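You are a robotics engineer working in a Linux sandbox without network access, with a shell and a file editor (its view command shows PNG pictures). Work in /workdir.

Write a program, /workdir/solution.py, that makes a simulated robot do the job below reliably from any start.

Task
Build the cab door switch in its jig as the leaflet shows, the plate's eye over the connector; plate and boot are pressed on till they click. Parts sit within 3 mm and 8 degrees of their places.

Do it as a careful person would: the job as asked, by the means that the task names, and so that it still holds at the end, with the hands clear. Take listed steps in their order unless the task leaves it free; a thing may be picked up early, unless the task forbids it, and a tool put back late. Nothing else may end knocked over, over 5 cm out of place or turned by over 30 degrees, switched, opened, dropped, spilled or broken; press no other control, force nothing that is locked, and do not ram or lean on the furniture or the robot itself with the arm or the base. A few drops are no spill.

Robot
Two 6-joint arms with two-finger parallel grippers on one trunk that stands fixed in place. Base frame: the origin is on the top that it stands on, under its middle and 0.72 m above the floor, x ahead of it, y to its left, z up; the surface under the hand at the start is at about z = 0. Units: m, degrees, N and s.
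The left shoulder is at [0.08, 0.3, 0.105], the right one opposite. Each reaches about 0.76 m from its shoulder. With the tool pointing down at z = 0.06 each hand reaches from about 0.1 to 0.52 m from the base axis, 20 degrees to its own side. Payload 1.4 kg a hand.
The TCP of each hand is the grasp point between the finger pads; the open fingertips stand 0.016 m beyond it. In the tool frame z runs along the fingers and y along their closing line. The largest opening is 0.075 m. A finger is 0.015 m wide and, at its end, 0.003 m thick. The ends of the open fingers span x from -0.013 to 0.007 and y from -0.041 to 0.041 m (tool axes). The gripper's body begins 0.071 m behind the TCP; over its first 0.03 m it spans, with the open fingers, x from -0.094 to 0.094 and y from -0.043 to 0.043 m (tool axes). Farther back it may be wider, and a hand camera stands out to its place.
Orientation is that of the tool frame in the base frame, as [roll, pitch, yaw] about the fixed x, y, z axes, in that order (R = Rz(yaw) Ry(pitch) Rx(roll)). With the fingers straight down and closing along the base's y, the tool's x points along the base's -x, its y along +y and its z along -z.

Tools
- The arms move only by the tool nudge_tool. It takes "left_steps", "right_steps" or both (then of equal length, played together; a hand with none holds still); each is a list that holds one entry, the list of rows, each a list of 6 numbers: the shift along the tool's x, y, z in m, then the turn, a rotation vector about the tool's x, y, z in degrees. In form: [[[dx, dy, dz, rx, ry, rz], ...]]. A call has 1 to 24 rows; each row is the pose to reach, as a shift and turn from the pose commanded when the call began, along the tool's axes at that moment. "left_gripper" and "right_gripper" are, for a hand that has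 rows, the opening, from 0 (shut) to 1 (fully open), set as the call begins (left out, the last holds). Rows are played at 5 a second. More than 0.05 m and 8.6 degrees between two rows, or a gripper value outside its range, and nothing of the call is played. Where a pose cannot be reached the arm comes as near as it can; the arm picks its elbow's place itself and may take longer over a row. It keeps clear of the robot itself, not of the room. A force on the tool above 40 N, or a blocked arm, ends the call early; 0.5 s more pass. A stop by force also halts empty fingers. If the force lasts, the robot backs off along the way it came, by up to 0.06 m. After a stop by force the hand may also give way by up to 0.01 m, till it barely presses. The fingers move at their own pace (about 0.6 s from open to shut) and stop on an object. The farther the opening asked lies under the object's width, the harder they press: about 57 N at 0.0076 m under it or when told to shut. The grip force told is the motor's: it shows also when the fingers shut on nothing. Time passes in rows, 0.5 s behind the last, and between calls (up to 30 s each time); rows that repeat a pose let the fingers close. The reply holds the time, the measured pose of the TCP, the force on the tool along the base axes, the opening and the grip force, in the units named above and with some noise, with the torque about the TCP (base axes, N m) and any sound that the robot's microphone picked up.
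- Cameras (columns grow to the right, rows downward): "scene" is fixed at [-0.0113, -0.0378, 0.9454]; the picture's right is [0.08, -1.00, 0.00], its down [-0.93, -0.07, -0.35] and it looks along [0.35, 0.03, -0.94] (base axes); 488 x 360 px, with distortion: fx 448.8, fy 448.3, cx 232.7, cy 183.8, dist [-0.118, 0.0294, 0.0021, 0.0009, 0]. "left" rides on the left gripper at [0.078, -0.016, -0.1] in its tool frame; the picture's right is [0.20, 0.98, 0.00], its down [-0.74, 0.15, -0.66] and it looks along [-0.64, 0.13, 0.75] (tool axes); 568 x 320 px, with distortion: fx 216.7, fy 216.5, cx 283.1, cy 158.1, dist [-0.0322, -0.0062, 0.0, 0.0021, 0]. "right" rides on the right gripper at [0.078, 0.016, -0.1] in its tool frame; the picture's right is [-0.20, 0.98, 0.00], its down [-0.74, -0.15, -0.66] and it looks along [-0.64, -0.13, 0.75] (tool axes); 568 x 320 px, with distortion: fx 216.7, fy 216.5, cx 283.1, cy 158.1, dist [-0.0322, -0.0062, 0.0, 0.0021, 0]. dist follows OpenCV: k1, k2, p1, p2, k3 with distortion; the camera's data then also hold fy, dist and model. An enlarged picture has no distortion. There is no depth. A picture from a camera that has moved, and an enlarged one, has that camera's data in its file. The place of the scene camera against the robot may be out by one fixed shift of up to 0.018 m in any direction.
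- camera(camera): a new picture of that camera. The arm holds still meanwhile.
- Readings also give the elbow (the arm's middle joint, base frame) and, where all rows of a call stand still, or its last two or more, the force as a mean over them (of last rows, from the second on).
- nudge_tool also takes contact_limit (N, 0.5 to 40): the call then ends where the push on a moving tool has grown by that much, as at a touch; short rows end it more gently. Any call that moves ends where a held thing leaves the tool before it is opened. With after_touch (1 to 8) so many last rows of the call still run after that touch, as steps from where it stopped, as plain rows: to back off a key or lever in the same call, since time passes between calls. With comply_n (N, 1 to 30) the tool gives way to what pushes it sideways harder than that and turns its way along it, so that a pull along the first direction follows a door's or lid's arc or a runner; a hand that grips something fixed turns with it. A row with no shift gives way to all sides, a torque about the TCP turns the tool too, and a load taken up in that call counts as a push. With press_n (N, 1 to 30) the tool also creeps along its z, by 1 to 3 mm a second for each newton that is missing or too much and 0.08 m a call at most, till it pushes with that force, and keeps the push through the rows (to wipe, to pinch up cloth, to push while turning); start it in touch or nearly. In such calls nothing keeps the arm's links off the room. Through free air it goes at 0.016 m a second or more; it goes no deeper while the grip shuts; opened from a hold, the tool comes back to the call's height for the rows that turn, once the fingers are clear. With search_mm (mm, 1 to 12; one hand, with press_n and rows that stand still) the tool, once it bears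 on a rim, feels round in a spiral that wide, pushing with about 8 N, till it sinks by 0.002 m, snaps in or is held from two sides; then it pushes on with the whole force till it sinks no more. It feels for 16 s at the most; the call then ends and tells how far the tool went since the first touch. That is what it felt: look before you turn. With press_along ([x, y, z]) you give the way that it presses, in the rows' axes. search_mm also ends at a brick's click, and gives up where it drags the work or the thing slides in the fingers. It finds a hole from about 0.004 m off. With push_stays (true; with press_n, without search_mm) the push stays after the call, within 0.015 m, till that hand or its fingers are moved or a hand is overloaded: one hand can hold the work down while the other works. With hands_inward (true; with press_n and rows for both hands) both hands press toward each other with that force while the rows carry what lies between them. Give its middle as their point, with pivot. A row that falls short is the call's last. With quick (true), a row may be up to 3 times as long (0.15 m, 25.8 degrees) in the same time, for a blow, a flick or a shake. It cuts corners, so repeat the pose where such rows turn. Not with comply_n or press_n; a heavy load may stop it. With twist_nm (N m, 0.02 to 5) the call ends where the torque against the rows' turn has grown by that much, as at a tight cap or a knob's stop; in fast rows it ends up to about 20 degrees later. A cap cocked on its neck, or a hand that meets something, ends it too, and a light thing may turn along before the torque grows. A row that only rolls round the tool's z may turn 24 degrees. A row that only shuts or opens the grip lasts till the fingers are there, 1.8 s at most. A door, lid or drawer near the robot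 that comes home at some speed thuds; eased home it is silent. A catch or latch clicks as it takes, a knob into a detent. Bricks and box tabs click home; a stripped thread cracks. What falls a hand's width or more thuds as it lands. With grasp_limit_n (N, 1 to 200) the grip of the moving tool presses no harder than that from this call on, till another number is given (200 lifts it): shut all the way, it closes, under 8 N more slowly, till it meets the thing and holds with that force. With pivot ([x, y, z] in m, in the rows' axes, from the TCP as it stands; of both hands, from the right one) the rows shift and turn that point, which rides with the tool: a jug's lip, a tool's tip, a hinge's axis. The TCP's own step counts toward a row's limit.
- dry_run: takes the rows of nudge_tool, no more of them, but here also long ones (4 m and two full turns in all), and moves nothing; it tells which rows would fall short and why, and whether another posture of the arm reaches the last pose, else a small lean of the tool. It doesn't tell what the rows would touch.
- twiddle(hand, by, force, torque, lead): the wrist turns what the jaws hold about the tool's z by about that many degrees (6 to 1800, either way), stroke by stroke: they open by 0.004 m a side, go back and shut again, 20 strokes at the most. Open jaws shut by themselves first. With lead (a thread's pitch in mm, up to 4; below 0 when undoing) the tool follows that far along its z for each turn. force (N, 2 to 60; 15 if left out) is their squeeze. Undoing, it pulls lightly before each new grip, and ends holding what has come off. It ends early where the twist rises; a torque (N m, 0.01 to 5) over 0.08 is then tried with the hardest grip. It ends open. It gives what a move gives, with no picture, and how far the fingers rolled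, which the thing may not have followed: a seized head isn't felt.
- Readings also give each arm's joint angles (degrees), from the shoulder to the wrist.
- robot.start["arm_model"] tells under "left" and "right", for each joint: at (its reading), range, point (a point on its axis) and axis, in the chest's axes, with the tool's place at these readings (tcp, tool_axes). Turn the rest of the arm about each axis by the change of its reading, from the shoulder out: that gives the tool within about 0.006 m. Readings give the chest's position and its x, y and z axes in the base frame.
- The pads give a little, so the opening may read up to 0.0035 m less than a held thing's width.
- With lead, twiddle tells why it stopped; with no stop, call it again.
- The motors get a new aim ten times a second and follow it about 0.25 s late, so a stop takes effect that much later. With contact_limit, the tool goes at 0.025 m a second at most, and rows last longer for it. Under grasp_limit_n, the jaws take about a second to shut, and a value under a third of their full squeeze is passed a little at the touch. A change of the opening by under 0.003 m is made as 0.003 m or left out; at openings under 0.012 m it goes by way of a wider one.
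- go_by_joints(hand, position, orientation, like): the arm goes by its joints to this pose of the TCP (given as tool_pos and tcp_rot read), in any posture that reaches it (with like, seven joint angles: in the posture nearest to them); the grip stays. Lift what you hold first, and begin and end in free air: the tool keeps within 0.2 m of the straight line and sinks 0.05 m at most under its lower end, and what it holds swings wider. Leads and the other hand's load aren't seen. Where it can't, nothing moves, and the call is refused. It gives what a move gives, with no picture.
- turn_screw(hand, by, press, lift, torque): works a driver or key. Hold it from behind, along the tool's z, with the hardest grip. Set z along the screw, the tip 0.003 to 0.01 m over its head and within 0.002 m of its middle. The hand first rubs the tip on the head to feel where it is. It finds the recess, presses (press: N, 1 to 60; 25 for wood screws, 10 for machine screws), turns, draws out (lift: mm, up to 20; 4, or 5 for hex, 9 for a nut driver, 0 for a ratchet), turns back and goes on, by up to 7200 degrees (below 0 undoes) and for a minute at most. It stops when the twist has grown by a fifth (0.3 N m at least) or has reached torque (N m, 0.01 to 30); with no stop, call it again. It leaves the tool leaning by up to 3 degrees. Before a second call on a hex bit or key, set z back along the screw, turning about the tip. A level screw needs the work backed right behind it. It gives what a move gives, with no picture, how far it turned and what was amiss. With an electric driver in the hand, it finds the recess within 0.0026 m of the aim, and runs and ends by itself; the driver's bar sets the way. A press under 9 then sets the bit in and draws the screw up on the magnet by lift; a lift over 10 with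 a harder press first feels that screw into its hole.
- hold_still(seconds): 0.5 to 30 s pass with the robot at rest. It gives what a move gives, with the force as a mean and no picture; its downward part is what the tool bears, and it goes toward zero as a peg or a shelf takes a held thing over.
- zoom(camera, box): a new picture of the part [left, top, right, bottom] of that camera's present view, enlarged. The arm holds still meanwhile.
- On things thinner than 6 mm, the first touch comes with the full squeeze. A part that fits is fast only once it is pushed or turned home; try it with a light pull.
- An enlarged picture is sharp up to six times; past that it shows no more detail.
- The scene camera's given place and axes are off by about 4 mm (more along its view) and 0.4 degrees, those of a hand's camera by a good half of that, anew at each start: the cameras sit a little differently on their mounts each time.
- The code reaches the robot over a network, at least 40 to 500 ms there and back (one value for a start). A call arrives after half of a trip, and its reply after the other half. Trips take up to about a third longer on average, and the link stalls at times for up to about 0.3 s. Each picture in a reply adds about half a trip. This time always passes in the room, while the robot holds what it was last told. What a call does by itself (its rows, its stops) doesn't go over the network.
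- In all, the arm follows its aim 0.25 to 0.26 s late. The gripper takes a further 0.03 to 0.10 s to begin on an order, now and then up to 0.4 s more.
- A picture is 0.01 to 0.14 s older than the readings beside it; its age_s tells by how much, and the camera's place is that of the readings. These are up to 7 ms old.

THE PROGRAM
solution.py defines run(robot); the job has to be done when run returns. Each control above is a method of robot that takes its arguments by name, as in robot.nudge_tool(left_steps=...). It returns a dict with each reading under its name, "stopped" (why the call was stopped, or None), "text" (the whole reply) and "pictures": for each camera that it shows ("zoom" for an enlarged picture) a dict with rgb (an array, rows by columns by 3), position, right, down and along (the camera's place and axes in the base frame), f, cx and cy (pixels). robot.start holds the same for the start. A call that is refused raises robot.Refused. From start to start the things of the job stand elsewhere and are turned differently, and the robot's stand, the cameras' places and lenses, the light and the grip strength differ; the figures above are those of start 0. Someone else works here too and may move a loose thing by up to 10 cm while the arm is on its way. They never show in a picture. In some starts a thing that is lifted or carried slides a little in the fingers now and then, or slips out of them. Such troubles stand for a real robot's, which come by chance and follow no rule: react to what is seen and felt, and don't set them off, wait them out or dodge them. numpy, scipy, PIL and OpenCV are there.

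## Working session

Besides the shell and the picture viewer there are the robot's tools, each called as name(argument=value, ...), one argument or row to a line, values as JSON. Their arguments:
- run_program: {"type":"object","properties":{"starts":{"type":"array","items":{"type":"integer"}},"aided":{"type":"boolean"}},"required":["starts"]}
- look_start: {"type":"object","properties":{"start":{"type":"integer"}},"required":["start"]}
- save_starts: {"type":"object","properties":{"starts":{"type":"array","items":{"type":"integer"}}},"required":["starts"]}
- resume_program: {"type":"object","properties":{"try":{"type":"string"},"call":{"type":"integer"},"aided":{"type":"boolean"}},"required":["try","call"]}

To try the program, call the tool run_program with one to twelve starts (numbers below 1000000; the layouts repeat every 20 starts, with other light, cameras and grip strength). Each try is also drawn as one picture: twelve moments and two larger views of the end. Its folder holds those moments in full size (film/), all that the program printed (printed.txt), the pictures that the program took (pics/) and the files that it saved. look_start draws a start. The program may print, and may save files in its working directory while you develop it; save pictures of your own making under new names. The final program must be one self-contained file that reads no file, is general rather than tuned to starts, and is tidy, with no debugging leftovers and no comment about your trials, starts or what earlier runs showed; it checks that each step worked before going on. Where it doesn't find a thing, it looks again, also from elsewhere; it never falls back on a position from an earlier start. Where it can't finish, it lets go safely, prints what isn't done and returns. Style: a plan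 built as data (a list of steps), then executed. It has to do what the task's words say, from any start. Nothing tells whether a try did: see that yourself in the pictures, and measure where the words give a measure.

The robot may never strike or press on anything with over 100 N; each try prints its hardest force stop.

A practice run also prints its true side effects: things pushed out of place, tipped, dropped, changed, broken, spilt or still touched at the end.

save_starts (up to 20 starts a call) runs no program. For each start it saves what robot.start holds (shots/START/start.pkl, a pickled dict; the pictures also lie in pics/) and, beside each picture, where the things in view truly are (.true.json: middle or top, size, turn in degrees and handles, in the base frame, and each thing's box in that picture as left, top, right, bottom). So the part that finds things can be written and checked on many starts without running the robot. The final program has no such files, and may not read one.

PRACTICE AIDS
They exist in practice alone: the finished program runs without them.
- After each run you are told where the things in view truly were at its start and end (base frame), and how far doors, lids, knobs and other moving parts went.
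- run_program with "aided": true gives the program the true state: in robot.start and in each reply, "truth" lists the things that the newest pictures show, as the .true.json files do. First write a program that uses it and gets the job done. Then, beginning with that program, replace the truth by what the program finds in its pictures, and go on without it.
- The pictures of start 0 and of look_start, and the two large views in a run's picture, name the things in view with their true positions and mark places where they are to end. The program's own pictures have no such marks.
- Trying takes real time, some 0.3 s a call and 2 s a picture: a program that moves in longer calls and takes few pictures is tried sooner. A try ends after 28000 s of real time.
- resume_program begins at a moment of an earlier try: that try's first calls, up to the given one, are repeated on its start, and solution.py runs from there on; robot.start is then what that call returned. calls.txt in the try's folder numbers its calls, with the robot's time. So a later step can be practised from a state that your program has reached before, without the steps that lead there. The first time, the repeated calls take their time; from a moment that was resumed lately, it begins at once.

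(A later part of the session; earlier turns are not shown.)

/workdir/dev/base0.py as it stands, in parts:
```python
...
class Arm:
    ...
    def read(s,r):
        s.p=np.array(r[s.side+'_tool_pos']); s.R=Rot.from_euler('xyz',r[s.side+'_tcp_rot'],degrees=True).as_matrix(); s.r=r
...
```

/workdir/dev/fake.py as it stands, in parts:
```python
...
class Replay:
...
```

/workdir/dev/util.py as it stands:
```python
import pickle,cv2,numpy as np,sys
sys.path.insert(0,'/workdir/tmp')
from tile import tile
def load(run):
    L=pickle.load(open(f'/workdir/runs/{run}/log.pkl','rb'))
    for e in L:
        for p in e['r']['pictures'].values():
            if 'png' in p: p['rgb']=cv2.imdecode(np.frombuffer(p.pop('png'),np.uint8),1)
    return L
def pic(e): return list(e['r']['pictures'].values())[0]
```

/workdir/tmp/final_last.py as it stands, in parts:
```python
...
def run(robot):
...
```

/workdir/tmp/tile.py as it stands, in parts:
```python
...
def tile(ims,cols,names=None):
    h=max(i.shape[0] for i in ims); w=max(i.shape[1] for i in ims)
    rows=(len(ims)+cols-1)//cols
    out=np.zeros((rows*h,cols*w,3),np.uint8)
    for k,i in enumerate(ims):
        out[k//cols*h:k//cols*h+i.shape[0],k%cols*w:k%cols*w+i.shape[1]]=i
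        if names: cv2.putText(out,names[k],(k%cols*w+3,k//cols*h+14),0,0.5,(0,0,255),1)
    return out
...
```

```bash
cd /workdir; sed -n 300,600p src/h_job.py; cat src/i_plan.py
```

```text
        del self.loose[part]
        self.lift(arm, 0.035)

    # Letting go

    def let_go(self, arm):
        """Opens the fingers a little and draws them off."""
        part, arm.part = arm.part, None
        if part is not None:
            arm.grip(arm.span + 0.014)
        arm.glide(shifted(arm.tool, 0.045 * unit(Z - arm.tool[:3, 2])))

    def set_down(self, arm):
        cost, place, tool = self.best_release(arm)
        print('set down',arm.part.name,round(cost,2),(place[:3,3]/MM).round(),round(bearing(place[:3,0])/DEG),round(angle(place[:3,2],Z)/DEG),'from',round(angle((tool@arm.hold)[:3,2],Z)/DEG),'pitch',round(angle(tool[:3,2],-Z)/DEG))
        self.park(self.other(arm))
        self.travel(arm, shifted(tool, 0.02 * Z))
        arm.glide(shifted(tool, -0.002 * Z), 0.003)
        self.loose[arm.part] = place
        self.let_go(arm)

    # Seeing at the jig

    def watch(self, arm, *busy):
        """Brings the free hand's camera to look at the jig from the side, clear of the other arm and these poses of it."""
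        other, options = self.other(arm), []
        balls = [other.balls(joints) for joints in (other.joints, *map(other.nearest, busy))]
        target = self.jig[:3, 3] + 0.06 * Z
        body = np.vstack([apply(tool, hand_points(0)[hand_points(0)[:, 2] < -0.05]) for tool in (other.tool, *busy)]) - target
        for azimuth, distance, pitch in itertools.product(np.arange(50, 165, 10) * DEG, (0.28, 0.32, 0.36), (40, 28, 15)):
            R = hand_axes(np.pi + arm.sign * azimuth, pitch * DEG)
            eye = self.jig[:3, 3] + 0.05 * Z + distance * np.array([np.cos(azimuth), arm.sign * np.sin(azimuth), 0.42])
            tool = pose(eye - R @ arm.mount[:3, 3], R)
            sight = unit(eye - target)
            beside = np.linalg.norm(body - np.outer(np.maximum(body @ sight, 0), sight), axis=1).min()
            cost = 2 * distance + 0.5 * (azimuth - 105 * DEG) ** 2 + 0.01 * (40 - pitch) + 1.5 * shortfall([beside / 0.035])
            cost += 2 * arm.unseen(tool, apply(other.tool, other.load), [other.blocker()]) ** 2
            options.append((cost + self.effort(arm, tool, 0.075, others=[*balls, balls[-1] + [0, 0.02 * arm.sign, 0]], margin=0.02), tool))
        for cost, tool in sorted(options, key=first)[:6]:
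            print('  watch',round(cost,2),(tool[:3,3]/MM).round(),round(angle(tool[:3,2],-Z)/DEG))
            if cost < 4 and (np.abs(difference(tool, arm.tool) / STEP).max() < 20 or self.gets_to(arm, tool, 0.075)):
                return
        self.park(arm)

    def jig_view(self, arm, part, place):
        """A picture of the jig and a part at it, if it shows the jig; the arm's pose is put right by that."""
        view = arm.look_at(np.vstack([apply(place, part.shape.corners), apply(self.jig, RIM)]), 0.01)
        view.blockers = self.blockers(part)[1:] + [(part.shape, place, 2 * MM)]
        spread, fit = np.array([3, 3, 3, 1, 1, 1]) * STEP, Fit(self.jig)
        for reach in (0.005, 0.02):
            for start in [self.jig] + [T for _, T in scan(JIG, [view], [self.jig], slides(reach))]:
                fit = max(fit, fit_shape(JIG, [view], start, spread, (3, 2, 1.2, 0.7, 0.5), self.jig), key=lambda f: f.score)
            if fit.score > 0.6:
                break
        print('    jig',arm.side,round(fit.score,2),fit.seen,(difference(fit.pose,self.jig)/STEP).round(1))
        if fit.score < 0.45 or fit.seen < 60:
            return []
        correction = self.jig @ inv(fit.pose)
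        arm.fix, view.camera = correction @ arm.fix, correction @ view.camera
        return [view]

    def fit_at_jig(self, part, shape, views, guess, starts, spread):
        """The rating and the best fit of the part's present shape from any of the starts."""
        for view in views:
            view.blockers = self.blockers(part)
        seen = [part.seen_in(view, guess[:3, 3]) for view in views]
        fits = [fit_shape(shape, seen, T, spread, (3, 2, 1.2, 0.7, 0.5)) for T in starts]
        rated = [(max([0] + [rating(part, view, fit) for view in views]), fit) for fit in fits]
        for fit in fits:
            fit.pose = facing(part, fit.pose, guess)
        value, fit = max(rated, key=lambda item: item[0] + item[1].score - 0.012 * np.linalg.norm(difference(item[1].pose, guess) / STEP))
        print('  fit',part.name,round(fit.score,2),fit.seen,[round(rating(part,view,fit),2) for view in views],(difference(fit.pose,guess)/STEP).round(1))
        return value, fit

    def measure(self, arm):
        """Finds with both cameras how the part sits in the fingers, in which it may have slid or turned."""
        part, shape = arm.part, arm.part.gripped(arm.opening)
        views = self.jig_view(arm, part, arm.carried)
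        views += self.jig_view(self.other(arm), part, arm.carried)
        for view in views:
            view.blockers = self.blockers(part)
        pads = arm.tool @ pose(0.011 * Z)
        poses = [pads @ pose(R=turn(a * DEG * Y)) @ inv(pads) @ arm.carried for a in range(-20, 21, 4)]
        seen = [part.seen_in(view, pads[:3, 3]) for view in views]
        starts = [arm.carried] + [T for _, T in scan(shape, seen, poses, slides(0.01, pads[:3, [0, 2]].T))]
        axes = np.kron(np.eye(2), pads[:3, :3])
        spread = axes @ np.diag(1 / (np.array([2.5, 1.2, 2.5, 2, 4, 2]) * STEP) ** 2) @ axes.T
        fit = self.fit_at_jig(part, shape, views, arm.carried, starts, spread)[1]
        if fit.score < 0.35:
            raise Trouble(f"the {part.name} cannot be made out in the fingers")
        arm.hold = inv(arm.tool) @ fit.pose

    def look_down(self, arm):
        """Brings a hand's camera to look steeply down on the jig, and the other's, if it is free, to look from the side."""
        heading = bearing(self.jig[:3, 3] - arm.base)
        tools = [pose(self.jig[:3, 3] + 0.115 * Z, hand_axes(heading + a * DEG)) for a in (0, -30, 30)]
        self.go_and_look(arm, tools, apply(self.jig @ POCKET, slides(0.01)[::30] + 0.07 * Z))
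        if self.other(arm).part is None:
            self.watch(self.other(arm))

    def locate(self, part):
        """How far a part that has been let go is from its seat, or None if the cameras do not show it there."""
        seat = self.seat(part, part.seat)
        views = [view for arm in self.arms for view in self.jig_view(arm, part, seat)]
        if part is SPRING:
            return np.zeros(6) if any(shows_spring(view, self.seat(part, 0)) for view in views) else None
        starts = [shifted(seat, rise * MM * Z) for rise in (0, -3, 3, 6, 9)]
        value, fit = self.fit_at_jig(part, part.shape, views, seat, starts, np.array([1.5, 1.5, 3, 3, 3, 3]) * STEP)
        off = difference(fit.pose, seat)
        limits = np.array([3, 3, 2.5, 4, 4, 6] if part is HOUSING else [3.5, 3.5, 3.5 if part is PLUNGER else 11, 12, 12, 9])
        return off if value > 0.36 and np.all(np.abs(off) < limits * STEP) and off[2] > -0.003 else None

    def sits(self, part, arm):
        """Tells whether a part sits in its place, looking again from above if it does not seem to."""
        off = self.locate(part)
        if off is None:
            self.look_down(arm)
            off = self.locate(part)
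        print('sits',part.name,None if off is None else (off/STEP).round(1),arm.heard_click)
        self.built.pop(part, None)
        if off is None:
            self.trail = self.jig[:3, 3]
            return False
        play = off * [1, 1, 0, 0, 0, 1] if part is HOUSING else np.zeros(6)
        self.built[part] = inv(self.jig) @ moved(self.seat(part, part.seat), play)
        flush = part is PLATE and off[2] < 0.0015 and np.abs(off[3:5]).max() < 2 * DEG
        if flush or arm.heard_click and off[2] < 0.003:
            self.clicked.add(part)
        return True

    # Putting in

    def release_height(self, arm, entry):
        """The height at which the held part can be let go with the hand clear of everything."""
        part = arm.part
        for rise in np.linspace(part.release, part.release + part.spare, 5) - part.mouth:
            tool = shifted(facing(part, entry, arm.carried), rise * Z) @ inv(arm.hold)
            effort = self.effort(arm, tool, part.width)
            if self.gaps(tool, part.width, self.things()).min() > 0.002 and effort < REGRASP:
                break
        if effort > 2 * REGRASP:
            raise Trouble(f"the {part.name} has moved too far in the fingers")
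        return entry[2, 3] + rise

    def align(self, arm, entry):
        """Brings the held part to hang where the shoulder alone will lower it into its entry; gives the release height."""
        measured = True
        for attempt in range(14):
            there = arm.tool_at(arm.lowered(arm.joints, entry[2, 3])) @ arm.hold
            goal = facing(arm.part, entry, there)
            miss, gap = difference(goal, there) / STEP, arm.carried[2, 3] - entry[2, 3]
            print('  miss',miss.round(1),'gap',round(gap/MM,1),measured)
            height, leeway = self.release_height(arm, entry), 1 + 0.12 * attempt
            if np.linalg.norm(miss[:2]) < 0.8 * leeway and np.abs(miss[3:]).max() < 2 * leeway and 0.003 < gap < 0.016:
                if measured:
                    return height
                self.measure(arm)
                measured = True
            else:
                joints = arm.lowered(arm.nearest(goal @ inv(arm.hold), arm.joints), entry[2, 3] + 0.009)
                swing = np.linalg.norm(arm.jacobian(arm.joints)[:2], axis=0) + 0.02
                which = np.abs(joints - arm.joints) * swing > 0.35 * MM
                arm.land(joints, which | [False, True, False, False, False, False])
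                measured = False
        raise Trouble(f"the {arm.part.name} could not be lined up")

    def lower(self, arm, entry, height):
        """Dips the part into its entry and lowers it; tells whether it got down to the height."""
        for _ in range(3):
            arm.follow(np.linspace(arm.joints, arm.lowered(arm.joints, entry[2, 3] - 0.005), 8)[1:])
            print('  dipped',(difference(arm.carried,facing(arm.part,entry,arm.carried))/STEP).round(1),arm.force)
            if arm.carried[2, 3] < entry[2, 3] - 0.0015 or arm.force[2] > 4:
                break
        goal = facing(arm.part, shifted(entry, (height - entry[2, 3]) * Z), arm.carried)
        for _ in range(2):
            if height + 0.0015 < arm.carried[2, 3] < entry[2, 3] - 0.0015:
                arm.glide(goal @ inv(arm.hold), 0.0025)
                print('  lowered',(difference(arm.carried,goal)/STEP).round(1),arm.force)
        return arm.carried[2, 3] < height + 0.0035

    def hover(self, arm, entry):
        """Holds the part over its entry, with the other hand's camera watching."""
        self.travel(arm, shifted(entry, 0.015 * Z) @ inv(arm.hold))
        self.watch(self.other(arm), shifted(entry, (arm.part.release - arm.part.mouth) * Z) @ inv(arm.hold))

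    def put_in(self, arm):
        """Lowers the held part into its place; the plate only once the loose plunger is seen to be still under it."""
        part = arm.part
        entry = self.placing(arm, part, arm.hold)[1]
        self.hover(arm, entry)
        for _ in range(3):
            if part is PLATE and self.locate(PLUNGER) is None:
                self.lift(arm, 0.028)
                if not self.sits(PLUNGER, self.other(arm)):
                    raise Trouble("the plunger has left its place")
                self.hover(arm, entry)
            self.measure(arm)
            entry = facing(part, entry, arm.carried)
            if self.lower(arm, entry, self.align(arm, entry)):
                return
            arm.glide(shifted(entry, 0.012 * Z) @ inv(arm.hold))
        raise Trouble(f"the {part.name} does not go in")

    def install(self, part):
        """Takes a part, puts it in, lets go and looks whether it sits there."""
        for earlier in PARTS[:PARTS.index(part)]:
            if earlier not in self.built:
                self.install(earlier)
        for arm in self.arms:
            arm.heard_click = False
        if part not in self.loose and np.linalg.norm((self.trail - self.jig[:3, 3])[:2]) < 0.05:
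            arm = min(self.arms, key=lambda arm: np.linalg.norm(arm.tool[:3, 3] - self.trail))
            self.look_down(arm)
            if self.sits(part, arm):
                return
        for _ in range(4):
            grasp = self.pick(part)
            arm = grasp.arm
            straight_in, anew = self.prospects(arm, part, arm.hold)
            if grasp.firm and straight_in < min(anew, 2 * REGRASP) + 1.5:
                break
            self.set_down(arm)
        else:
            raise Trouble(f"no grasp was found with which the {part.name} can be put in")
        self.put_in(arm)
        if part.push:
            arm.press(arm.carried[:3, 3], part.push, 0.006)
        self.let_go(arm)
        if not self.sits(part, arm):
            raise Trouble(f"the {part.name} does not sit in its place")

    def press_home(self, part, opening, height):
        """Presses a part down with the fingertips, this far apart and at this height on it, till it clicks."""
        if part not in self.built:
            self.install(part)
        if part in self.clicked:
            return
        point = apply(self.seat(part, part.seat), height * Z)
        headings = range(0, 360, 15) if part.round else bearing(self.jig[:3, 0]) / DEG + np.array([0, 180])
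        tools = [pose(point + TIP * Z, hand_axes(heading * DEG)) for heading in headings]
        arm, tool = min(itertools.product(self.arms, tools), key=lambda pair: self.effort(*pair, opening, part)
                        + np.linalg.norm(difference(pair[0].tool, pair[1])[:3]))
        other = self.other(arm)
        if arm.room(arm.nearest(tool), opening, [other.balls(other.joints)])[-1] < ROOM:
            self.park(other)
        self.travel(arm, shifted(tool, (part.shape.corners[:, 2].max() - height + 0.012) * Z), opening)
        self.watch(other, tool)
        for _ in range(4):
            self.jig_view(arm, part, self.seat(part, part.seat))
            if np.linalg.norm(difference(tool, arm.tool)[:2]) < 0.0012:
                break
            arm.land(arm.nearest(pose([*tool[:2, 3], arm.tool[2, 3]], tool[:3, :3]), arm.joints))
        arm.heard_click = False
        arm.glide(tool, 0.003)
        print('  touch',(difference(arm.tool,tool)/STEP).round(1),arm.force)
        arm.press(point, 34, 0.012)
        self.let_go(arm)
        if not self.sits(part, arm) or part not in self.clicked:
            raise Trouble(f"the {part.name} has not clicked home")

    def stand_clear(self):
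        for arm in self.arms:
            self.park(arm)

    def recover(self, trouble):
        """Gets both hands up and empty."""
        if isinstance(trouble, Slip):
            self.trail = trouble.place
        for arm in self.arms:
            if arm.part is None and arm.opening < 0.04:
                arm.grip(arm.opening + 0.008)
            if arm.tool[2, 3] < 0.11:
                self.lift(arm, 0.04)
        for arm in self.arms:
            if arm.part is not None:
                self.set_down(arm)

    def unload(self):
        """Lowers whatever is still held straight down till it rests on something, and lets go."""
        for arm in self.arms:
            if arm.part is not None:
                arm.glide(shifted(arm.tool, -apply(arm.tool, arm.load)[:, 2].min() * Z), contact_limit=8)
                self.trail = arm.carried[:3, 3]
                self.let_go(arm)


# ---------------------------------------------------------------- the plan

PLAN = [
    ("find the jig", Job.find_jig),
    ("measure the arms against the jig", Job.learn_arms),
    ("find the parts", Job.find_parts),
    ("put the housing into the pocket", Job.install, HOUSING),
    ("put the spring into the bore", Job.install, SPRING),
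    ("put the plunger on the spring", Job.install, PLUNGER),
    ("put the plate on, its eye over the connector", Job.install, PLATE),
    ("press the plate till it clicks", Job.press_home, PLATE, 0.023, 0.002),
    ("put the boot on", Job.install, BOOT),
    ("press the boot till it clicks", Job.press_home, BOOT, 0.0, 0.022),
    ("take the hands away", Job.stand_clear),
]
ATTEMPTS = 10


def attempt(robot, action, *arguments):
    """Runs an action, and gives the trouble that ended it, if any: its own, a refusal, or a fit that broke down."""
    try:
        action(*arguments)
    except (Trouble, robot.Refused, ValueError, IndexError, cv2.error) as trouble:
        print('' if isinstance(trouble,Trouble) else 'EXCEPTION '+__import__('traceback').format_exc()[-900:],end='')
        print(f"  {trouble}")
        return trouble
    return None


def carry_out(robot, job, action, arguments):
    """Runs a step till it works, freeing the hands after each trouble; tells whether it worked."""
    used = 0
    while used < ATTEMPTS:
        trouble = attempt(robot, action, job, *arguments)
        if trouble is None:
            return True
        used += getattr(trouble, "attempts", 1)
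        for _ in range(3):
            trouble = trouble and attempt(robot, job.recover, trouble)
        attempt(robot, job.unload)
    return False


def run(robot):
    np.set_printoptions(suppress=True,linewidth=200)
    job = Job(robot)
    for index, (label, action, *arguments) in enumerate(PLAN):
        print(label, job.arms[0].reply["clock"], job.arms[1].reply["clock"])
        if not carry_out(robot, job, action, arguments):
            attempt(robot, job.stand_clear)
            print("Not done: " + "; ".join(step[0] for step in PLAN[index:]) + ".")
            return
    print("The switch is built.")
```

```bash
cd /workdir; ls runs | tail -15; cat tmp/r2.py; cat dev/fake.py; cat runs/046*614/printed.txt | head -30
```

```text
045_start486
045_start500
045_start515
046_start601
046_start602
046_start603
046_start607
046_start610
046_start611
046_start612
046_start613
046_start614
046_start616
046_start617
046_start618
exec(open('/workdir/dev/fake.py').read())
import os
if "Job.put_in=_put_in" in open(f"/workdir/runs/{sys.argv[1]}/solution.py").read():
    _s=open(f"/workdir/runs/{sys.argv[1]}/solution.py").read(); exec(_s[_s.index("DROP_CHANCE=dict"):_s.index("Job.put_in=_put_in")+18])
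name=sys.argv[1]; stop=int(sys.argv[2])
import io,contextlib
r=Replay(name); r.L=r.L[:stop+1]
J=[]
_init=Job.__init__
def init(s,robot): _init(s,robot); J.append(s)
Job.__init__=init
buf=io.StringIO()
try:
    with contextlib.redirect_stdout(buf): run(r)
except End as e: print(e)
job=J[0]
print(buf.getvalue()[-1500:])
def strip(job):
    for a in job.arms: a.robot=None; a.reply={k:v for k,v in a.reply.items() if k!='pictures'}
strip(job)
pickle.dump(job,open(f'/workdir/tmp/job_{name}_{stop}.pkl','wb'))
# kinematics-only stand-in and replay of recorded tries
exec(open('/workdir/dev/lib.py').read())
class End(Exception): pass
class Replay:
    class Refused(Exception): pass
    def __init__(s,run,verbose=False):
        s.L=load(run); s.start=s.L[0]['r']; s.i=0; s.verbose=verbose
    def __getattr__(s,name):
        def call(**kw):
            s.i+=1
            if s.i>=len(s.L): raise End('end of log')
            e=s.L[s.i]
            if e['tag']!=name or (name=='zoom' and kw['camera']!=e['kw']['camera']): raise End(f'diverged at {s.i}: {name} vs {e["tag"]}')
            return e['r']
        return call
NAMES={'housing':'brown switch housing','spring':'coil spring','plunger':'white plunger','plate':'steel switch plate','boot':'black rubber boot'}
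def true_things(L):
    D={}
    for e in L:
        for t in e['r'].get('truth',[]): D.setdefault(t['name'],t)
    return D
def mosaic(views,sc=1500):
    xs=np.arange(0.56,0.0,-1/sc); ys=np.arange(0.4,-0.4,-1/sc); P=np.stack(np.broadcast_arrays(xs[:,None],ys[None],0.0),-1)
    out=np.zeros(P.shape,np.float32); best=np.zeros(P.shape[:2])
    for v in views:
        px=v.project(P); ok=v.open_to(P.reshape(-1,3)).reshape(P.shape[:2])
        w=ok*(-unit(P-v.eye)[...,2]); im=cv2.remap(v.rgb,px.astype(np.float32),None,cv2.INTER_LINEAR)
        out[w>best]=im[w>best]; best=np.maximum(best,w)
    return out[:,:,::-1].astype(np.uint8).copy(),lambda p:(int((0.4-p[1])*sc),int((0.56-p[0])*sc))
def refresh(b):
    for arm,q,v in b.views:
        T=arm.tool_at(q); v.camera=T@arm.mount; v.blockers=[(v.blockers[0][0],T,v.blockers[0][2])]
    return [v for _,_,v in b.views]
# overlays: record the best fit per (shape, views) while replaying
FITS=[]; KEEP=[]
_fit_shape=fit_shape
def fit_shape(shape,views,*a,**k):
    f=_fit_shape(shape,views,*a,**k)
    for v in views if KEEP else []:
        old=[e for e in FITS if e['rgb'] is v.rgb and e['shape'] is shape]
        if old and old[0]['fit'].score>=f.score: continue
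        e=dict(rgb=v.rgb,shape=shape,fit=f,px=v.edges_of(shape,f.pose)[2],)
        if old: old[0].update(e)
        else: FITS.append(e)
    return f
def overlays(r,ids,sc=1.0,cols=3,gamma=0.8,out='/workdir/tmp/a.png'):
    ims=[];names=[]
    for i in ids:
        if not r.L[i]['r']['pictures']: continue
        rgb=pic(r.L[i])['rgb']; im=cv2.resize((255*(rgb[:,:,::-1]/255.)**gamma).astype(np.uint8),None,fx=sc,fy=sc,interpolation=cv2.INTER_CUBIC); nm=str(i)
        for k,e in enumerate([e for e in FITS if np.shares_memory(e['rgb'],rgb)]):
            nm+=f" {e['fit'].score:.2f}"
            for p in e['px']: cv2.circle(im,tuple(int(round(c*16)) for c in (p+0.5)*sc-0.5),8,[(0,0,255),(255,0,255),(0,255,255),(0,255,0)][k%4],-1,cv2.LINE_AA,4)
        ims.append(im); names.append(nm)
    cv2.imwrite(out,tile(ims,cols,names))
def pics(r): return [i for i,e in enumerate(r.L) if i and e['r']['pictures']]
def replay(name,fn=None,quiet=True):
    import io,contextlib
    r=Replay(name); FITS.clear(); KEEP.append(1); buf=io.StringIO()
    try:
        with contextlib.redirect_stdout(buf if quiet else sys.stdout): (fn or run)(r)
    except End as e: print(e)
    r.out=buf.getvalue(); return r
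MOVES=[]
_fplay=Arm.play
def play(self,aims,*a,**k):
    q0,a0=self.joints,self.aim; r=_fplay(self,aims,*a,**k)
    MOVES.append(dict(i=self.robot.i,side=self.side,q0=q0,a0=a0,aims=np.array(aims),q=self.joints,F=self.force,M=np.array(self.reply[self.side+'_moment']),arm=self,said=r)); return r
Arm.play=play
numpy/_core/fromnumeric.py:3860: RuntimeWarning: Mean of empty slice.
  return _methods._mean(a, axis=axis, dtype=dtype,
numpy/_core/_methods.py:144: RuntimeWarning: invalid value encountered in scalar divide
  ret = ret.dtype.type(ret / rcount)
EXC 0 troubles 1 The switch is built.
calls 326 pics 102 cpu 92
```

```bash
cd /workdir; grep -n "plate\|PLATE\|plunger" runs/046*602/debug.txt | head -80; cat tmp/v2.py
```

```text
10:  candidates plunger [(0.8, [245.0, -112.0, 0.0], 2), (0.41, [264.0, 253.0, 0.0], 2)]
11:  candidates plate [(0.7, [327.0, 228.0, 9.0], 12), (0.24, [328.0, 227.0, 8.0], 8)]
82:put the plunger on the spring 211.9 201.8
83:  examine plunger [(0.77, [243.0, -113.0, -1.0], 0, 4), (0.27, [240.0, -121.0, 9.0], 96, -110)]
84:  examine plunger [(0.85, [244.0, -111.0, -0.0], 1, 0), (0.23, [240.0, -121.0, 9.0], 96, -110)]
87:grasp plunger right 0.06 [ 244. -111.   35.] tilt 0 head 45
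100:  fit plunger 0.65 150 [np.float64(0.65), np.float64(0.59)] [ 0.5  0.5  1.  -0.5  0.3  0. ]
105:  fit plunger 0.72 149 [np.float64(0.72), np.float64(0.64)] [ 0.1  0.   0.1  0.4 -0.1  0. ]
110:  fit plunger 0.64 148 [np.float64(0.64), np.float64(0.58)] [-0.1 -0.1 -0.  -0.6  0.7  0. ]
116:  fit plunger 0.9 113 [np.float64(0.79), np.float64(0.79)] [ 0.4  0.7  1.  -0.1 -0.5  0. ]
117:sits plunger [ 0.4  0.7  1.  -0.1 -0.5  0. ] False
118:put the plate on, its eye over the connector 259.6 247.5
119:  examine plate [(0.71, [325.0, 227.0, 10.0], 12, -36), (0.45, [326.0, 228.0, 10.0], 170, -37)]
120:  examine plate [(0.77, [325.0, 227.0, 11.0], 12, -36), (0.48, [326.0, 228.0, 10.0], 170, -37)]
123:grasp plate left 0.16 [324. 227.  20.] tilt 0 head -36
134:  the plate has slipped out of the fingers
135:  candidates plate []
136:  candidates plate [(0.58, [301.0, 159.0, 34.0], 168)]
137:  candidates plate []
138:  candidates plate []
139:  candidates plate [(0.57, [301.0, 157.0, 20.0], 11)]
140:  candidates plate [(0.53, [303.0, 153.0, 14.0], 14), (0.32, [301.0, 156.0, 19.0], 18)]
141:  candidates plate []
142:  candidates plate []
143:  candidates plate []
144:  candidates plate []
145:  candidates plate []
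146:  candidates plate []
147:  candidates plate []
148:  candidates plate []
149:  candidates plate [(0.62, [301.0, 157.0, 20.0], 11)]
150:  examine plate [(0.75, [299.0, 158.0, 25.0], 21, -69), (0.32, [301.0, 160.0, 30.0], 166, -69)]
151:  examine plate [(0.82, [299.0, 158.0, 24.0], 21, -69), (0.28, [301.0, 160.0, 30.0], 166, -69)]
154:grasp plate left 4.04 [305. 160.  42.] tilt 21 head -17
167:  the plate has slipped out of the fingers
168:  candidates plate [(0.77, [296.0, 161.0, 25.0], 18)]
169:  examine plate [(0.62, [294.0, 160.0, 26.0], 25, -80)]
170:  examine plate [(0.72, [294.0, 160.0, 28.0], 25, -80)]
173:grasp plate left 2.02 [297. 162.  36.] tilt 21 head -75
186:  fit plunger 0.37 174 [np.float64(0.32), np.float64(0.28)] [-0.5 -1.3  5.8  1.4 -0.7  0. ]
189:  fit plunger 0.42 109 [np.float64(0.33), np.float64(0.33)] [-0.4  0.2 -0.9 -0.2 -4.   0. ]
192:  fit plunger 0.35 109 [np.float64(0.34), 0.0] [-0.9  0.   5.4  2.6  0.9  0. ]
193:sits plunger None False
194:  the plunger has left its place
195:set down plate 3.23 [200. 216.  11.] 30 12 from 12 pitch 3
199:  fit plunger 0.4 244 [np.float64(0.37), np.float64(0.4)] [-0.3 -0.1  5.5  0.9 -1.6  0. ]
203:  fit plunger 0.42 108 [np.float64(0.31), np.float64(0.31)] [-0.5 -0.  -1.3  0.2 -0.6  0. ]
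204:sits plunger None False
205:  candidates plunger [(0.27, [300.0, 33.0, -0.0], 2), (0.27, [270.0, 21.0, 45.0], 3)]
206:  candidates plunger [(0.3, [268.0, 19.0, 80.0], 176), (0.27, [300.0, 33.0, -0.0], 2)]
207:  candidates plunger [(0.3, [240.0, -17.0, 9.0], 1)]
208:  candidates plunger [(0.38, [273.0, 30.0, 58.0], 97), (0.3, [240.0, -17.0, 9.0], 1)]
209:  candidates plunger [(0.53, [370.0, 265.0, 0.0], 2), (0.39, [268.0, 243.0, 0.0], 1)]
210:  candidates plunger [(0.53, [370.0, 265.0, 0.0], 2), (0.39, [268.0, 243.0, 0.0], 1)]
211:  candidates plunger [(0.42, [265.0, 253.0, -0.0], 1)]
212:  candidates plunger [(0.42, [265.0, 253.0, -0.0], 1), (0.38, [238.0, 319.0, 10.0], 94)]
213:  candidates plunger []
214:  candidates plunger []
215:  candidates plunger []
216:  candidates plunger []
217:  candidates plunger []
218:  candidates plunger []
219:  candidates plunger [(0.43, [268.0, 243.0, 0.0], 1), (0.35, [370.0, 265.0, 0.0], 2)]
220:  candidates plunger [(0.43, [268.0, 243.0, 0.0], 1), (0.38, [238.0, 319.0, 10.0], 94)]
221:  candidates plunger []
222:  candidates plunger []
223:  candidates plunger []
224:  candidates plunger [(0.72, [271.0, 25.0, 44.0], 31), (0.54, [273.0, 31.0, 53.0], 76)]
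225:  examine plunger [(0.66, [272.0, 25.0, 45.0], 30, -117), (0.26, [241.0, -17.0, 9.0], 1, 0)]
226:  examine plunger [(0.75, [271.0, 24.0, 44.0], 30, -114), (0.54, [273.0, 33.0, 62.0], 97, 75)]
229:grasp plunger left 0.13 [267.  13.  76.] tilt 0 head -112
242:  fit plunger 0.65 221 [np.float64(0.65), np.float64(0.65)] [ 0.5 -0.9 -0.7  0.3  0.6  0. ]
247:  fit plunger 0.69 216 [np.float64(0.69), np.float64(0.69)] [ 0.1 -0.5  0.1 -2.4 -0.5 -0. ]
252:  fit plunger 0.68 217 [np.float64(0.68), np.float64(0.68)] [-0.2  0.3  0.1  0.8  0.8 -0. ]
258:  fit plunger 0.82 116 [np.float64(0.69), np.float64(0.69)] [ 0.1  0.4  0.6 -0.3 -0.1 -0. ]
259:sits plunger [ 0.1  0.4  0.6 -0.3 -0.1 -0. ] False
260:  examine plate [(0.7, [198.0, 216.0, 10.0], 12, 30), (0.51, [198.0, 216.0, 12.0], 168, 30)]
261:  examine plate [(0.79, [199.0, 216.0, 10.0], 12, 30), (0.53, [198.0, 216.0, 12.0], 168, 30)]
264:grasp plate left 0.81 [199. 216.  19.] tilt 0 head 30
277:  fit plunger 0.9 68 [np.float64(0.71), np.float64(0.62)] [ 0.1  0.3  0.8 -0.7  0.1 -0. ]
# v2.py RUN t0 t1: the program's zoom pictures between two clock times
exec(open('/workdir/dev/lib.py').read())
run=sys.argv[1]; t0,t1=map(float,sys.argv[2:4]); step=int(sys.argv[4]) if len(sys.argv)>4 else 1
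ts=[float(l.split()[1]) for l in open(f'/workdir/runs/{run}/calls.txt') if 'zoom' in l]
fs=sorted(glob.glob(f'/workdir/runs/{run}/pics/*_zoom.png'))
sel=[(t,f) for t,f in zip(ts,fs) if t0<=t<=t1][::step][:24]
cv2.imwrite('/workdir/tmp/a.png',tile([cv2.resize(cv2.imread(f),None,fx=0.6,fy=0.6,interpolation=cv2.INTER_AREA) for t,f in sel],4,[str(t) for t,f in sel])); print(len(sel))
```

```bash
cd /workdir; sed -n 112,204p runs/046_start602/debug.txt | cut -c1-170; grep -n "zoom" runs/046_start602/calls.txt | awk '{print $2}' | tr '\n' ' '
```

```text
  dipped [-0.6 -1.3 -4.2 -1.2  1.1 -0. ] [ 0.  -1.1  0. ]
  lowered [-0.   1.1  0.2 -0.4 -0.2  0.1] [0.7 1.4 1. ]
    jig right 0.76 433 [-0.2 -1.   0.1 -0.  -0.   0. ]
    jig left 0.6 352 [ 0.5 -0.5  0.2 -0.1 -0.2  0. ]
  fit plunger 0.9 113 [np.float64(0.79), np.float64(0.79)] [ 0.4  0.7  1.  -0.1 -0.5  0. ]
sits plunger [ 0.4  0.7  1.  -0.1 -0.5  0. ] False
put the plate on, its eye over the connector 259.6 247.5
  examine plate [(0.71, [325.0, 227.0, 10.0], 12, -36), (0.45, [326.0, 228.0, 10.0], 170, -37)]
  examine plate [(0.77, [325.0, 227.0, 11.0], 12, -36), (0.48, [326.0, 228.0, 10.0], 170, -37)]
    track 0.82 0.82 [ 0.1  0.7 -0.   0.6 -0.7 -0.2]
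    track 0.83 0.83 [-0.2 -0.7  0.4 -0.3  0.4  0.1]
grasp plate left 0.16 [324. 227.  20.] tilt 0 head -36
    track 0.89 0.89 [ 0.1 -0.3 -0.1  0.1 -0.1  0.1]
  at grasp [ -0.3  -0.4 -27.4  -0.   -0.3   0.2] [-0.2 -0.3  0.2]
    track 0.89 0.89 [ 0.3  0.8 -0.2  0.  -0.   0.1]
  at grasp [ -0.1  -0.2 -21.    0.1  -0.1  -0. ] [-1.  -0.8 -0.2]
    track 0.88 0.88 [ 0.3 -0.4  0.4 -0.  -0.   0. ]
  at grasp [  0.9  -0.5 -12.6   0.1   0.5   0.2] [-0.1  0.5 -0.2]
    track 0.89 0.89 [-0.2  0.  -0.1 -0.   0.1  0.1]
  at grasp [-0.9  0.2 -2.2 -0.  -0.1 -0. ] [0.1 0.4 0. ]
  opening 33.0 42.8
   !! left stopped in row 8 (left hand): the held thing left the tool; the commanded pose is now the measured one 
  the plate has slipped out of the fingers
  candidates plate []
  candidates plate [(0.58, [301.0, 159.0, 34.0], 168)]
  candidates plate []
  candidates plate []
  candidates plate [(0.57, [301.0, 157.0, 20.0], 11)]
  candidates plate [(0.53, [303.0, 153.0, 14.0], 14), (0.32, [301.0, 156.0, 19.0], 18)]
  candidates plate []
  candidates plate []
  candidates plate []
  candidates plate []
  candidates plate []
  candidates plate []
  candidates plate []
  candidates plate []
  candidates plate [(0.62, [301.0, 157.0, 20.0], 11)]
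  examine plate [(0.75, [299.0, 158.0, 25.0], 21, -69), (0.32, [301.0, 160.0, 30.0], 166, -69)]
  examine plate [(0.82, [299.0, 158.0, 24.0], 21, -69), (0.28, [301.0, 160.0, 30.0], 166, -69)]
    track 0.86 0.86 [-0.3 -0.1  0.7 -0.1 -0.3 -0. ]
    track 0.9 0.9 [ 0.1 -0.1 -0.2  0.   0.2  0. ]
grasp plate left 4.04 [305. 160.  42.] tilt 21 head -17
    track 0.81 0.86 [-1.7 -0.7  1.3  0.   0.9 -0.1]
  at grasp [ -1.9   2.  -15.5   0.1   0.1   0.2] [-0.2  0.3  0.3]
    track 0.44 0.84 [-0.   0.1  0.1  0.1  0.   0.1]
  at grasp [-0.2 -0.2 -9.8 -0.   0.  -0.2] [ 1.5  0.1 -0.5]
    track 0.46 0.89 [ 0.2  0.2  0.1 -0.  -0.  -0. ]
  at grasp [ 0.3  0.  -9.1 -0.  -0.1  0.1] [-0.1 -0.2  0.6]
    track 0.3 0.85 [-0.3 -0.5  0.   0.2  0.  -0.1]
  at grasp [-0.3 -0.6 -0.5 -0.1 -0.1 -0.3] [0.4 0.2 1.6]
    press 4.0 [-0.1  0.5  5.2] [ 0.9 -0.  -1. ] False
    press 8.0 [1.1 0.3 8.2] [ 1.6  0.2 -1.8] False
  opening 16.8 38.8
   !! left stopped in row 6 (left hand): the held thing left the tool; the commanded pose is now the measured one 
  the plate has slipped out of the fingers
  candidates plate [(0.77, [296.0, 161.0, 25.0], 18)]
  examine plate [(0.62, [294.0, 160.0, 26.0], 25, -80)]
  examine plate [(0.72, [294.0, 160.0, 28.0], 25, -80)]
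    track 0.72 0.72 [-0.1  0.1 -0.4 -0.1 -0.2 -0. ]
    track 0.83 0.83 [ 0.2 -0.1  0.2  0.1  0.1  0. ]
grasp plate left 2.02 [297. 162.  36.] tilt 21 head -75
    track 0.87 0.87 [-2.4 -0.   0.8 -0.   0.4 -0.1]
  at grasp [ -0.3   2.2 -28.2  -0.1   0.1   0.1] [-0.3  0.4  0.2]
    track 0.88 0.88 [-0.2 -0.3  0.2 -0.1  0.1  0. ]
  at grasp [  0.1   0.4 -19.5   0.2  -0.   -0.3] [ 0.5 -0.1  0.6]
    track 0.88 0.88 [ 0.5  0.  -0.  -0.  -0.  -0. ]
  at grasp [  0.1  -0.4 -14.1  -0.    0.2   0.2] [ 1.1 -0.3  1.4]
    track 0.9 0.9 [-0.1 -0.1 -0.2 -0.   0.   0. ]
  at grasp [ 0.4  0.6 -0.2  0.1 -0.2 -0. ] [-0.1 -0.2  0.3]
  opening 33.2 42.7
  watch 0.62 [ 257. -141.  139.] 40
    jig right 0.75 377 [ 0.6  1.4 -3.1 -0.2  0.  -0.4]
    jig left 0.88 256 [ 0.  -1.9  0.6 -0.2 -0.   0.1]
  fit plunger 0.37 174 [np.float64(0.32), np.float64(0.28)] [-0.5 -1.3  5.8  1.4 -0.7  0. ]
    jig right 0.74 394 [ 0.2  0.2  0.1  0.   0.  -0. ]
    jig left 0.87 326 [ 0.4  0.8 -0.1 -0.2 -0.   0.1]
  fit plunger 0.42 109 [np.float64(0.33), np.float64(0.33)] [-0.4  0.2 -0.9 -0.2 -4.   0. ]
    jig right 0.77 441 [ 0.2  0.1 -0.  -0.2  0.1 -0. ]
    jig left 0.71 275 [-0.8 -0.6 -3.9  1.2  0.6 -0.2]
  fit plunger 0.35 109 [np.float64(0.34), 0.0] [-0.9  0.   5.4  2.6  0.9  0. ]
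sits plunger None False
  the plunger has left its place
set down plate 3.23 [200. 216.  11.] 30 12 from 12 pitch 3
  watch 0.67 [ 217. -174.  156.] 40
    jig right 0.82 345 [ 1.9  0.6 -3.1 -0.3  0.2 -0.6]
    jig left 0.78 456 [ 0.  -0.3  0.8 -0.1  0.4  0. ]
  fit plunger 0.4 244 [np.float64(0.37), np.float64(0.4)] [-0.3 -0.1  5.5  0.9 -1.6  0. ]
  watch 0.67 [ 217. -174.  156.] 40
    jig right 0.79 347 [ 2.3  0.1 -2.7 -0.3  0.1 -0.6]
    jig left 0.76 455 [ 0.1  0.2  0.8 -0.1  0.4 -0. ]
  fit plunger 0.42 108 [np.float64(0.31), np.float64(0.31)] [-0.5 -0.  -1.3  0.2 -0.6  0. ]
sits plunger None False
10.9 11.1 11.3 14.8 15.0 18.5 18.7 33.7 33.9 34.0 37.5 37.7 41.2 41.4 47.5 52.4 57.6 71.1 76.1 81.4 116.1 122.6 129.7 130.9 131.9 133.5 148.6 148.8 153.3 153.5 155.9 156.1 166.0 166.2 176.3 179.8 183.9 185.2 186.2 187.7 201.9 202.1 204.5 204.7 212.0 212.2 222.2 225.5 229.2 230.4 231.4 232.8 247.6 247.8 250.1 250.3 252.7 252.9 259.7 259.9 270.5 275.4 279.8 281.0 282.4 283.8 297.7 303.2 321.4 321.5 337.8 338.0 351.0 351.2 370.0 370.1 380.9 381.1 385.6 385.8 416.7 424.3 431.8 433.0 434.0 435.4 453.3 458.9 470.7 478.0 484.2 485.4 486.5 488.2 501.5 501.7 503.9 504.1 516.3 516.7 547.2 547.4 561.0 561.2 571.3 577.2 584.6 584.8 590.2 590.4 595.8 595.9 612.9 613.0 618.1 618.2 622.4 622.5 657.5 661.5 665.4 666.6 667.6 669.1 686.9 687.1 689.5 689.7 692.1 692.3 699.1 699.4 713.5 719.0 723.8 725.0 726.3 727.8 746.8 747.0 747.3 747.5 750.0 750.2 767.6 767.8 781.0 784.4 790.4 796.0 801.3 804.7 810.6 811.9 813.1 814.5 830.7 830.9 835.3 835.6 843.1 843.3 852.0 854.2 864.6 864.8 
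```

```bash
cd /workdir; cat > tmp/w1.py <<'E'
exec(open('/workdir/dev/fake.py').read())
import warnings,io,contextlib,traceback
warnings.simplefilter('error',RuntimeWarning)
r=Replay(sys.argv[1]); buf=io.StringIO()
try:
    with contextlib.redirect_stdout(buf): run(r)
except End as e: print(e)
except RuntimeWarning: print(traceback.format_exc()[-1800:])
print(buf.getvalue()[-300:])
E
timeout 550 python3 tmp/w1.py 046_start614 2>&1 | tail -40
```

```text
oil_contrast(view, fit.pose), [0, 0.35], [0.75, 1.4]), 1)
                                  ~~~~~~~~~~~~~^^^^^^^^^^^^^^^^
  File "/workdir/src/f_find.py", line 108, in coil_contrast
    return np.percentile(pick_pixels(wiry, view.project(inner[view.open_to(inner)]))[:, 0], 25) - np.median(np.minimum(*sides))
                                                                                                  ~~~~~~~~~^^^^^^^^^^^^^^^^^^^^
    return _ureduce(a, func=_median, keepdims=keepdims, axis=axis, out=out,
                    overwrite_input=overwrite_input)
    r = func(a, **kwargs)
    rout = mean(part[indexer], axis=axis, out=out)
    return _methods._mean(a, axis=axis, dtype=dtype,
           ~~~~~~~~~~~~~~^^^^^^^^^^^^^^^^^^^^^^^^^^^
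                          out=out, **kwargs)
                          ^^^^^^^^^^^^^^^^^^
    warnings.warn("Mean of empty slice.", RuntimeWarning, stacklevel=2)
    ~~~~~~~~~~~~~^^^^^^^^^^^^^^^^^^^^^^^^^^^^^^^^^^^^^^^^^^^^^^^^^^^^^^
RuntimeWarning: Mean of empty slice.

0.0
measure the arms against the jig 47.2 30.1
  leaflet 0.31 -0.1 0.4 1336 0.0
  leaflet 0.393 0.335 0.09 240 0.0
  leaflet 0.311 -0.085 0.43 2239 0.0
  leaflet 0.393 0.335 0.09 240 0.0
find the parts 72.0 91.9
  candidates housing [(0.71, [155.0, -115.0, 2.0], 0), (0.49, [155.0, -115.0, 2.0], 0)]
```

```bash
cd /workdir; python3 tmp/v2.py 046_start602 259 520 2 2>&1 | tail -2; sed -n 1,400p runs/046_start602/calls.txt | awk '$2>250 && $2<505' | cut -c1-150 | head -5
```

```text
21
161 250.1 s zoom
162 250.3 s zoom
163 252.6 s nudge_tool
164 252.7 s zoom
165 252.9 s zoom
```

View /workdir/tmp/a.png

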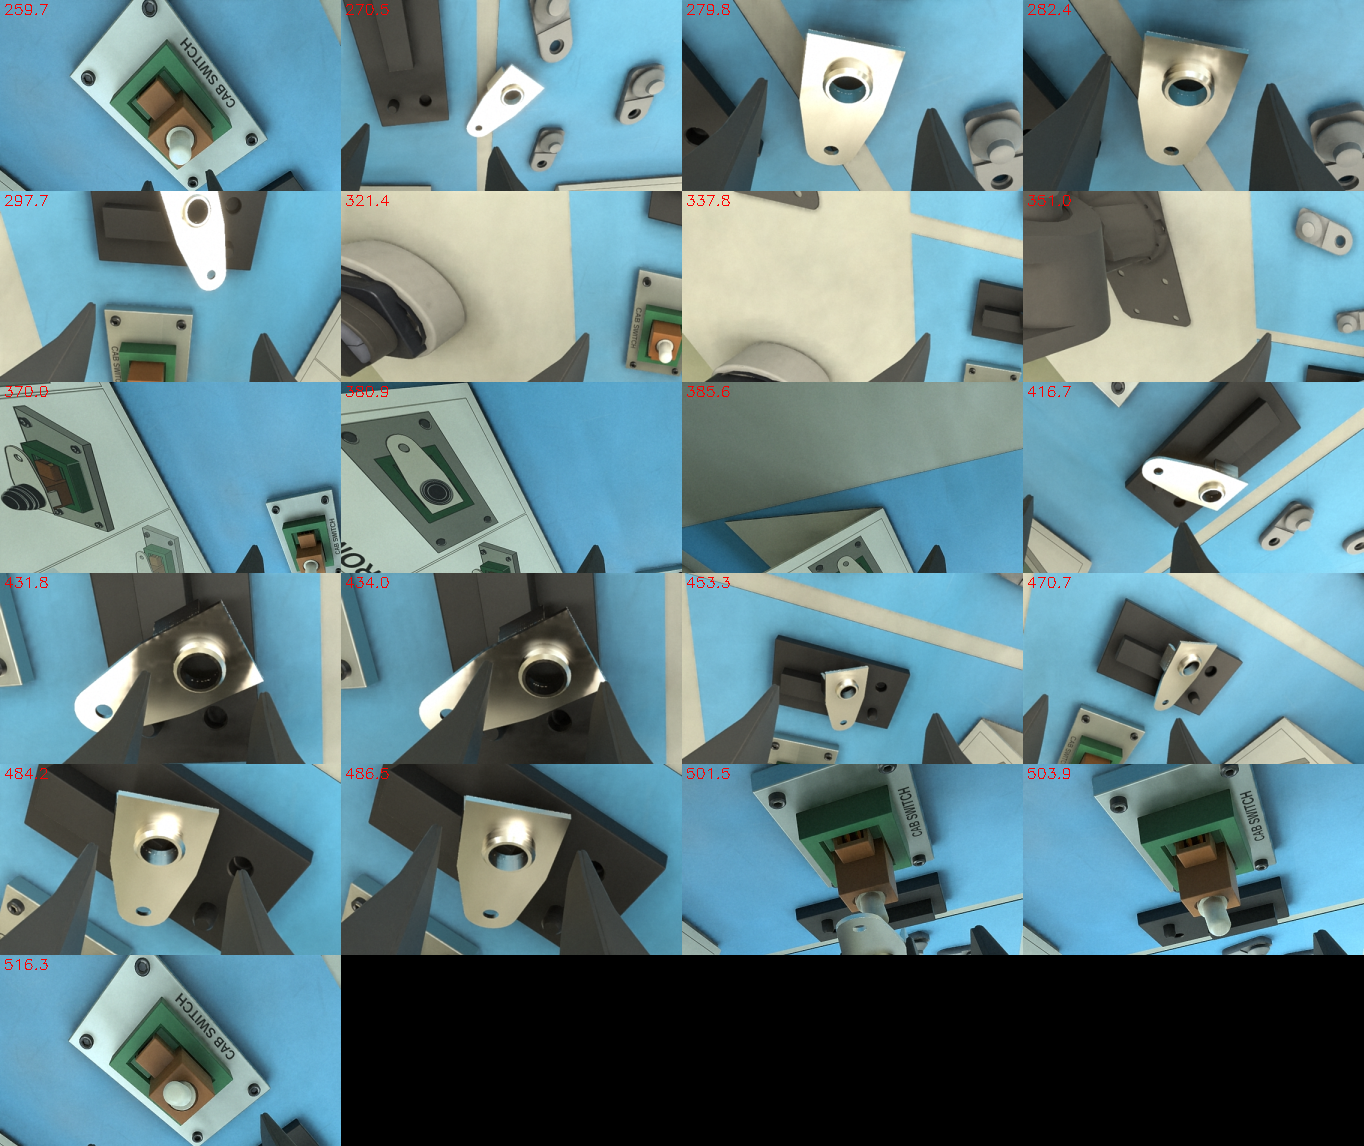

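```bash
cd /workdir; cat > tmp/v3.py <<'E'
exec(open('/workdir/dev/lib.py').read())
run=sys.argv[1]; want=list(map(float,sys.argv[2:]))
ts=[float(l.split()[1]) for l in open(f'/workdir/runs/{run}/calls.txt') if 'zoom' in l]
fs=sorted(glob.glob(f'/workdir/runs/{run}/pics/*_zoom.png'))
sel=[(t,f) for t,f in zip(ts,fs) if t in want]
cv2.imwrite('/workdir/tmp/a.png',tile([cv2.imread(f) for t,f in sel],3,[str(t) for t,f in sel])); print(len(sel))
E
python3 tmp/v3.py 046_start602 370.0 370.1 380.9 381.1 385.8 424.3 458.9 478.0 501.5 501.7 503.9 504.1 2>&1 | tail -2
```

```text
12
```

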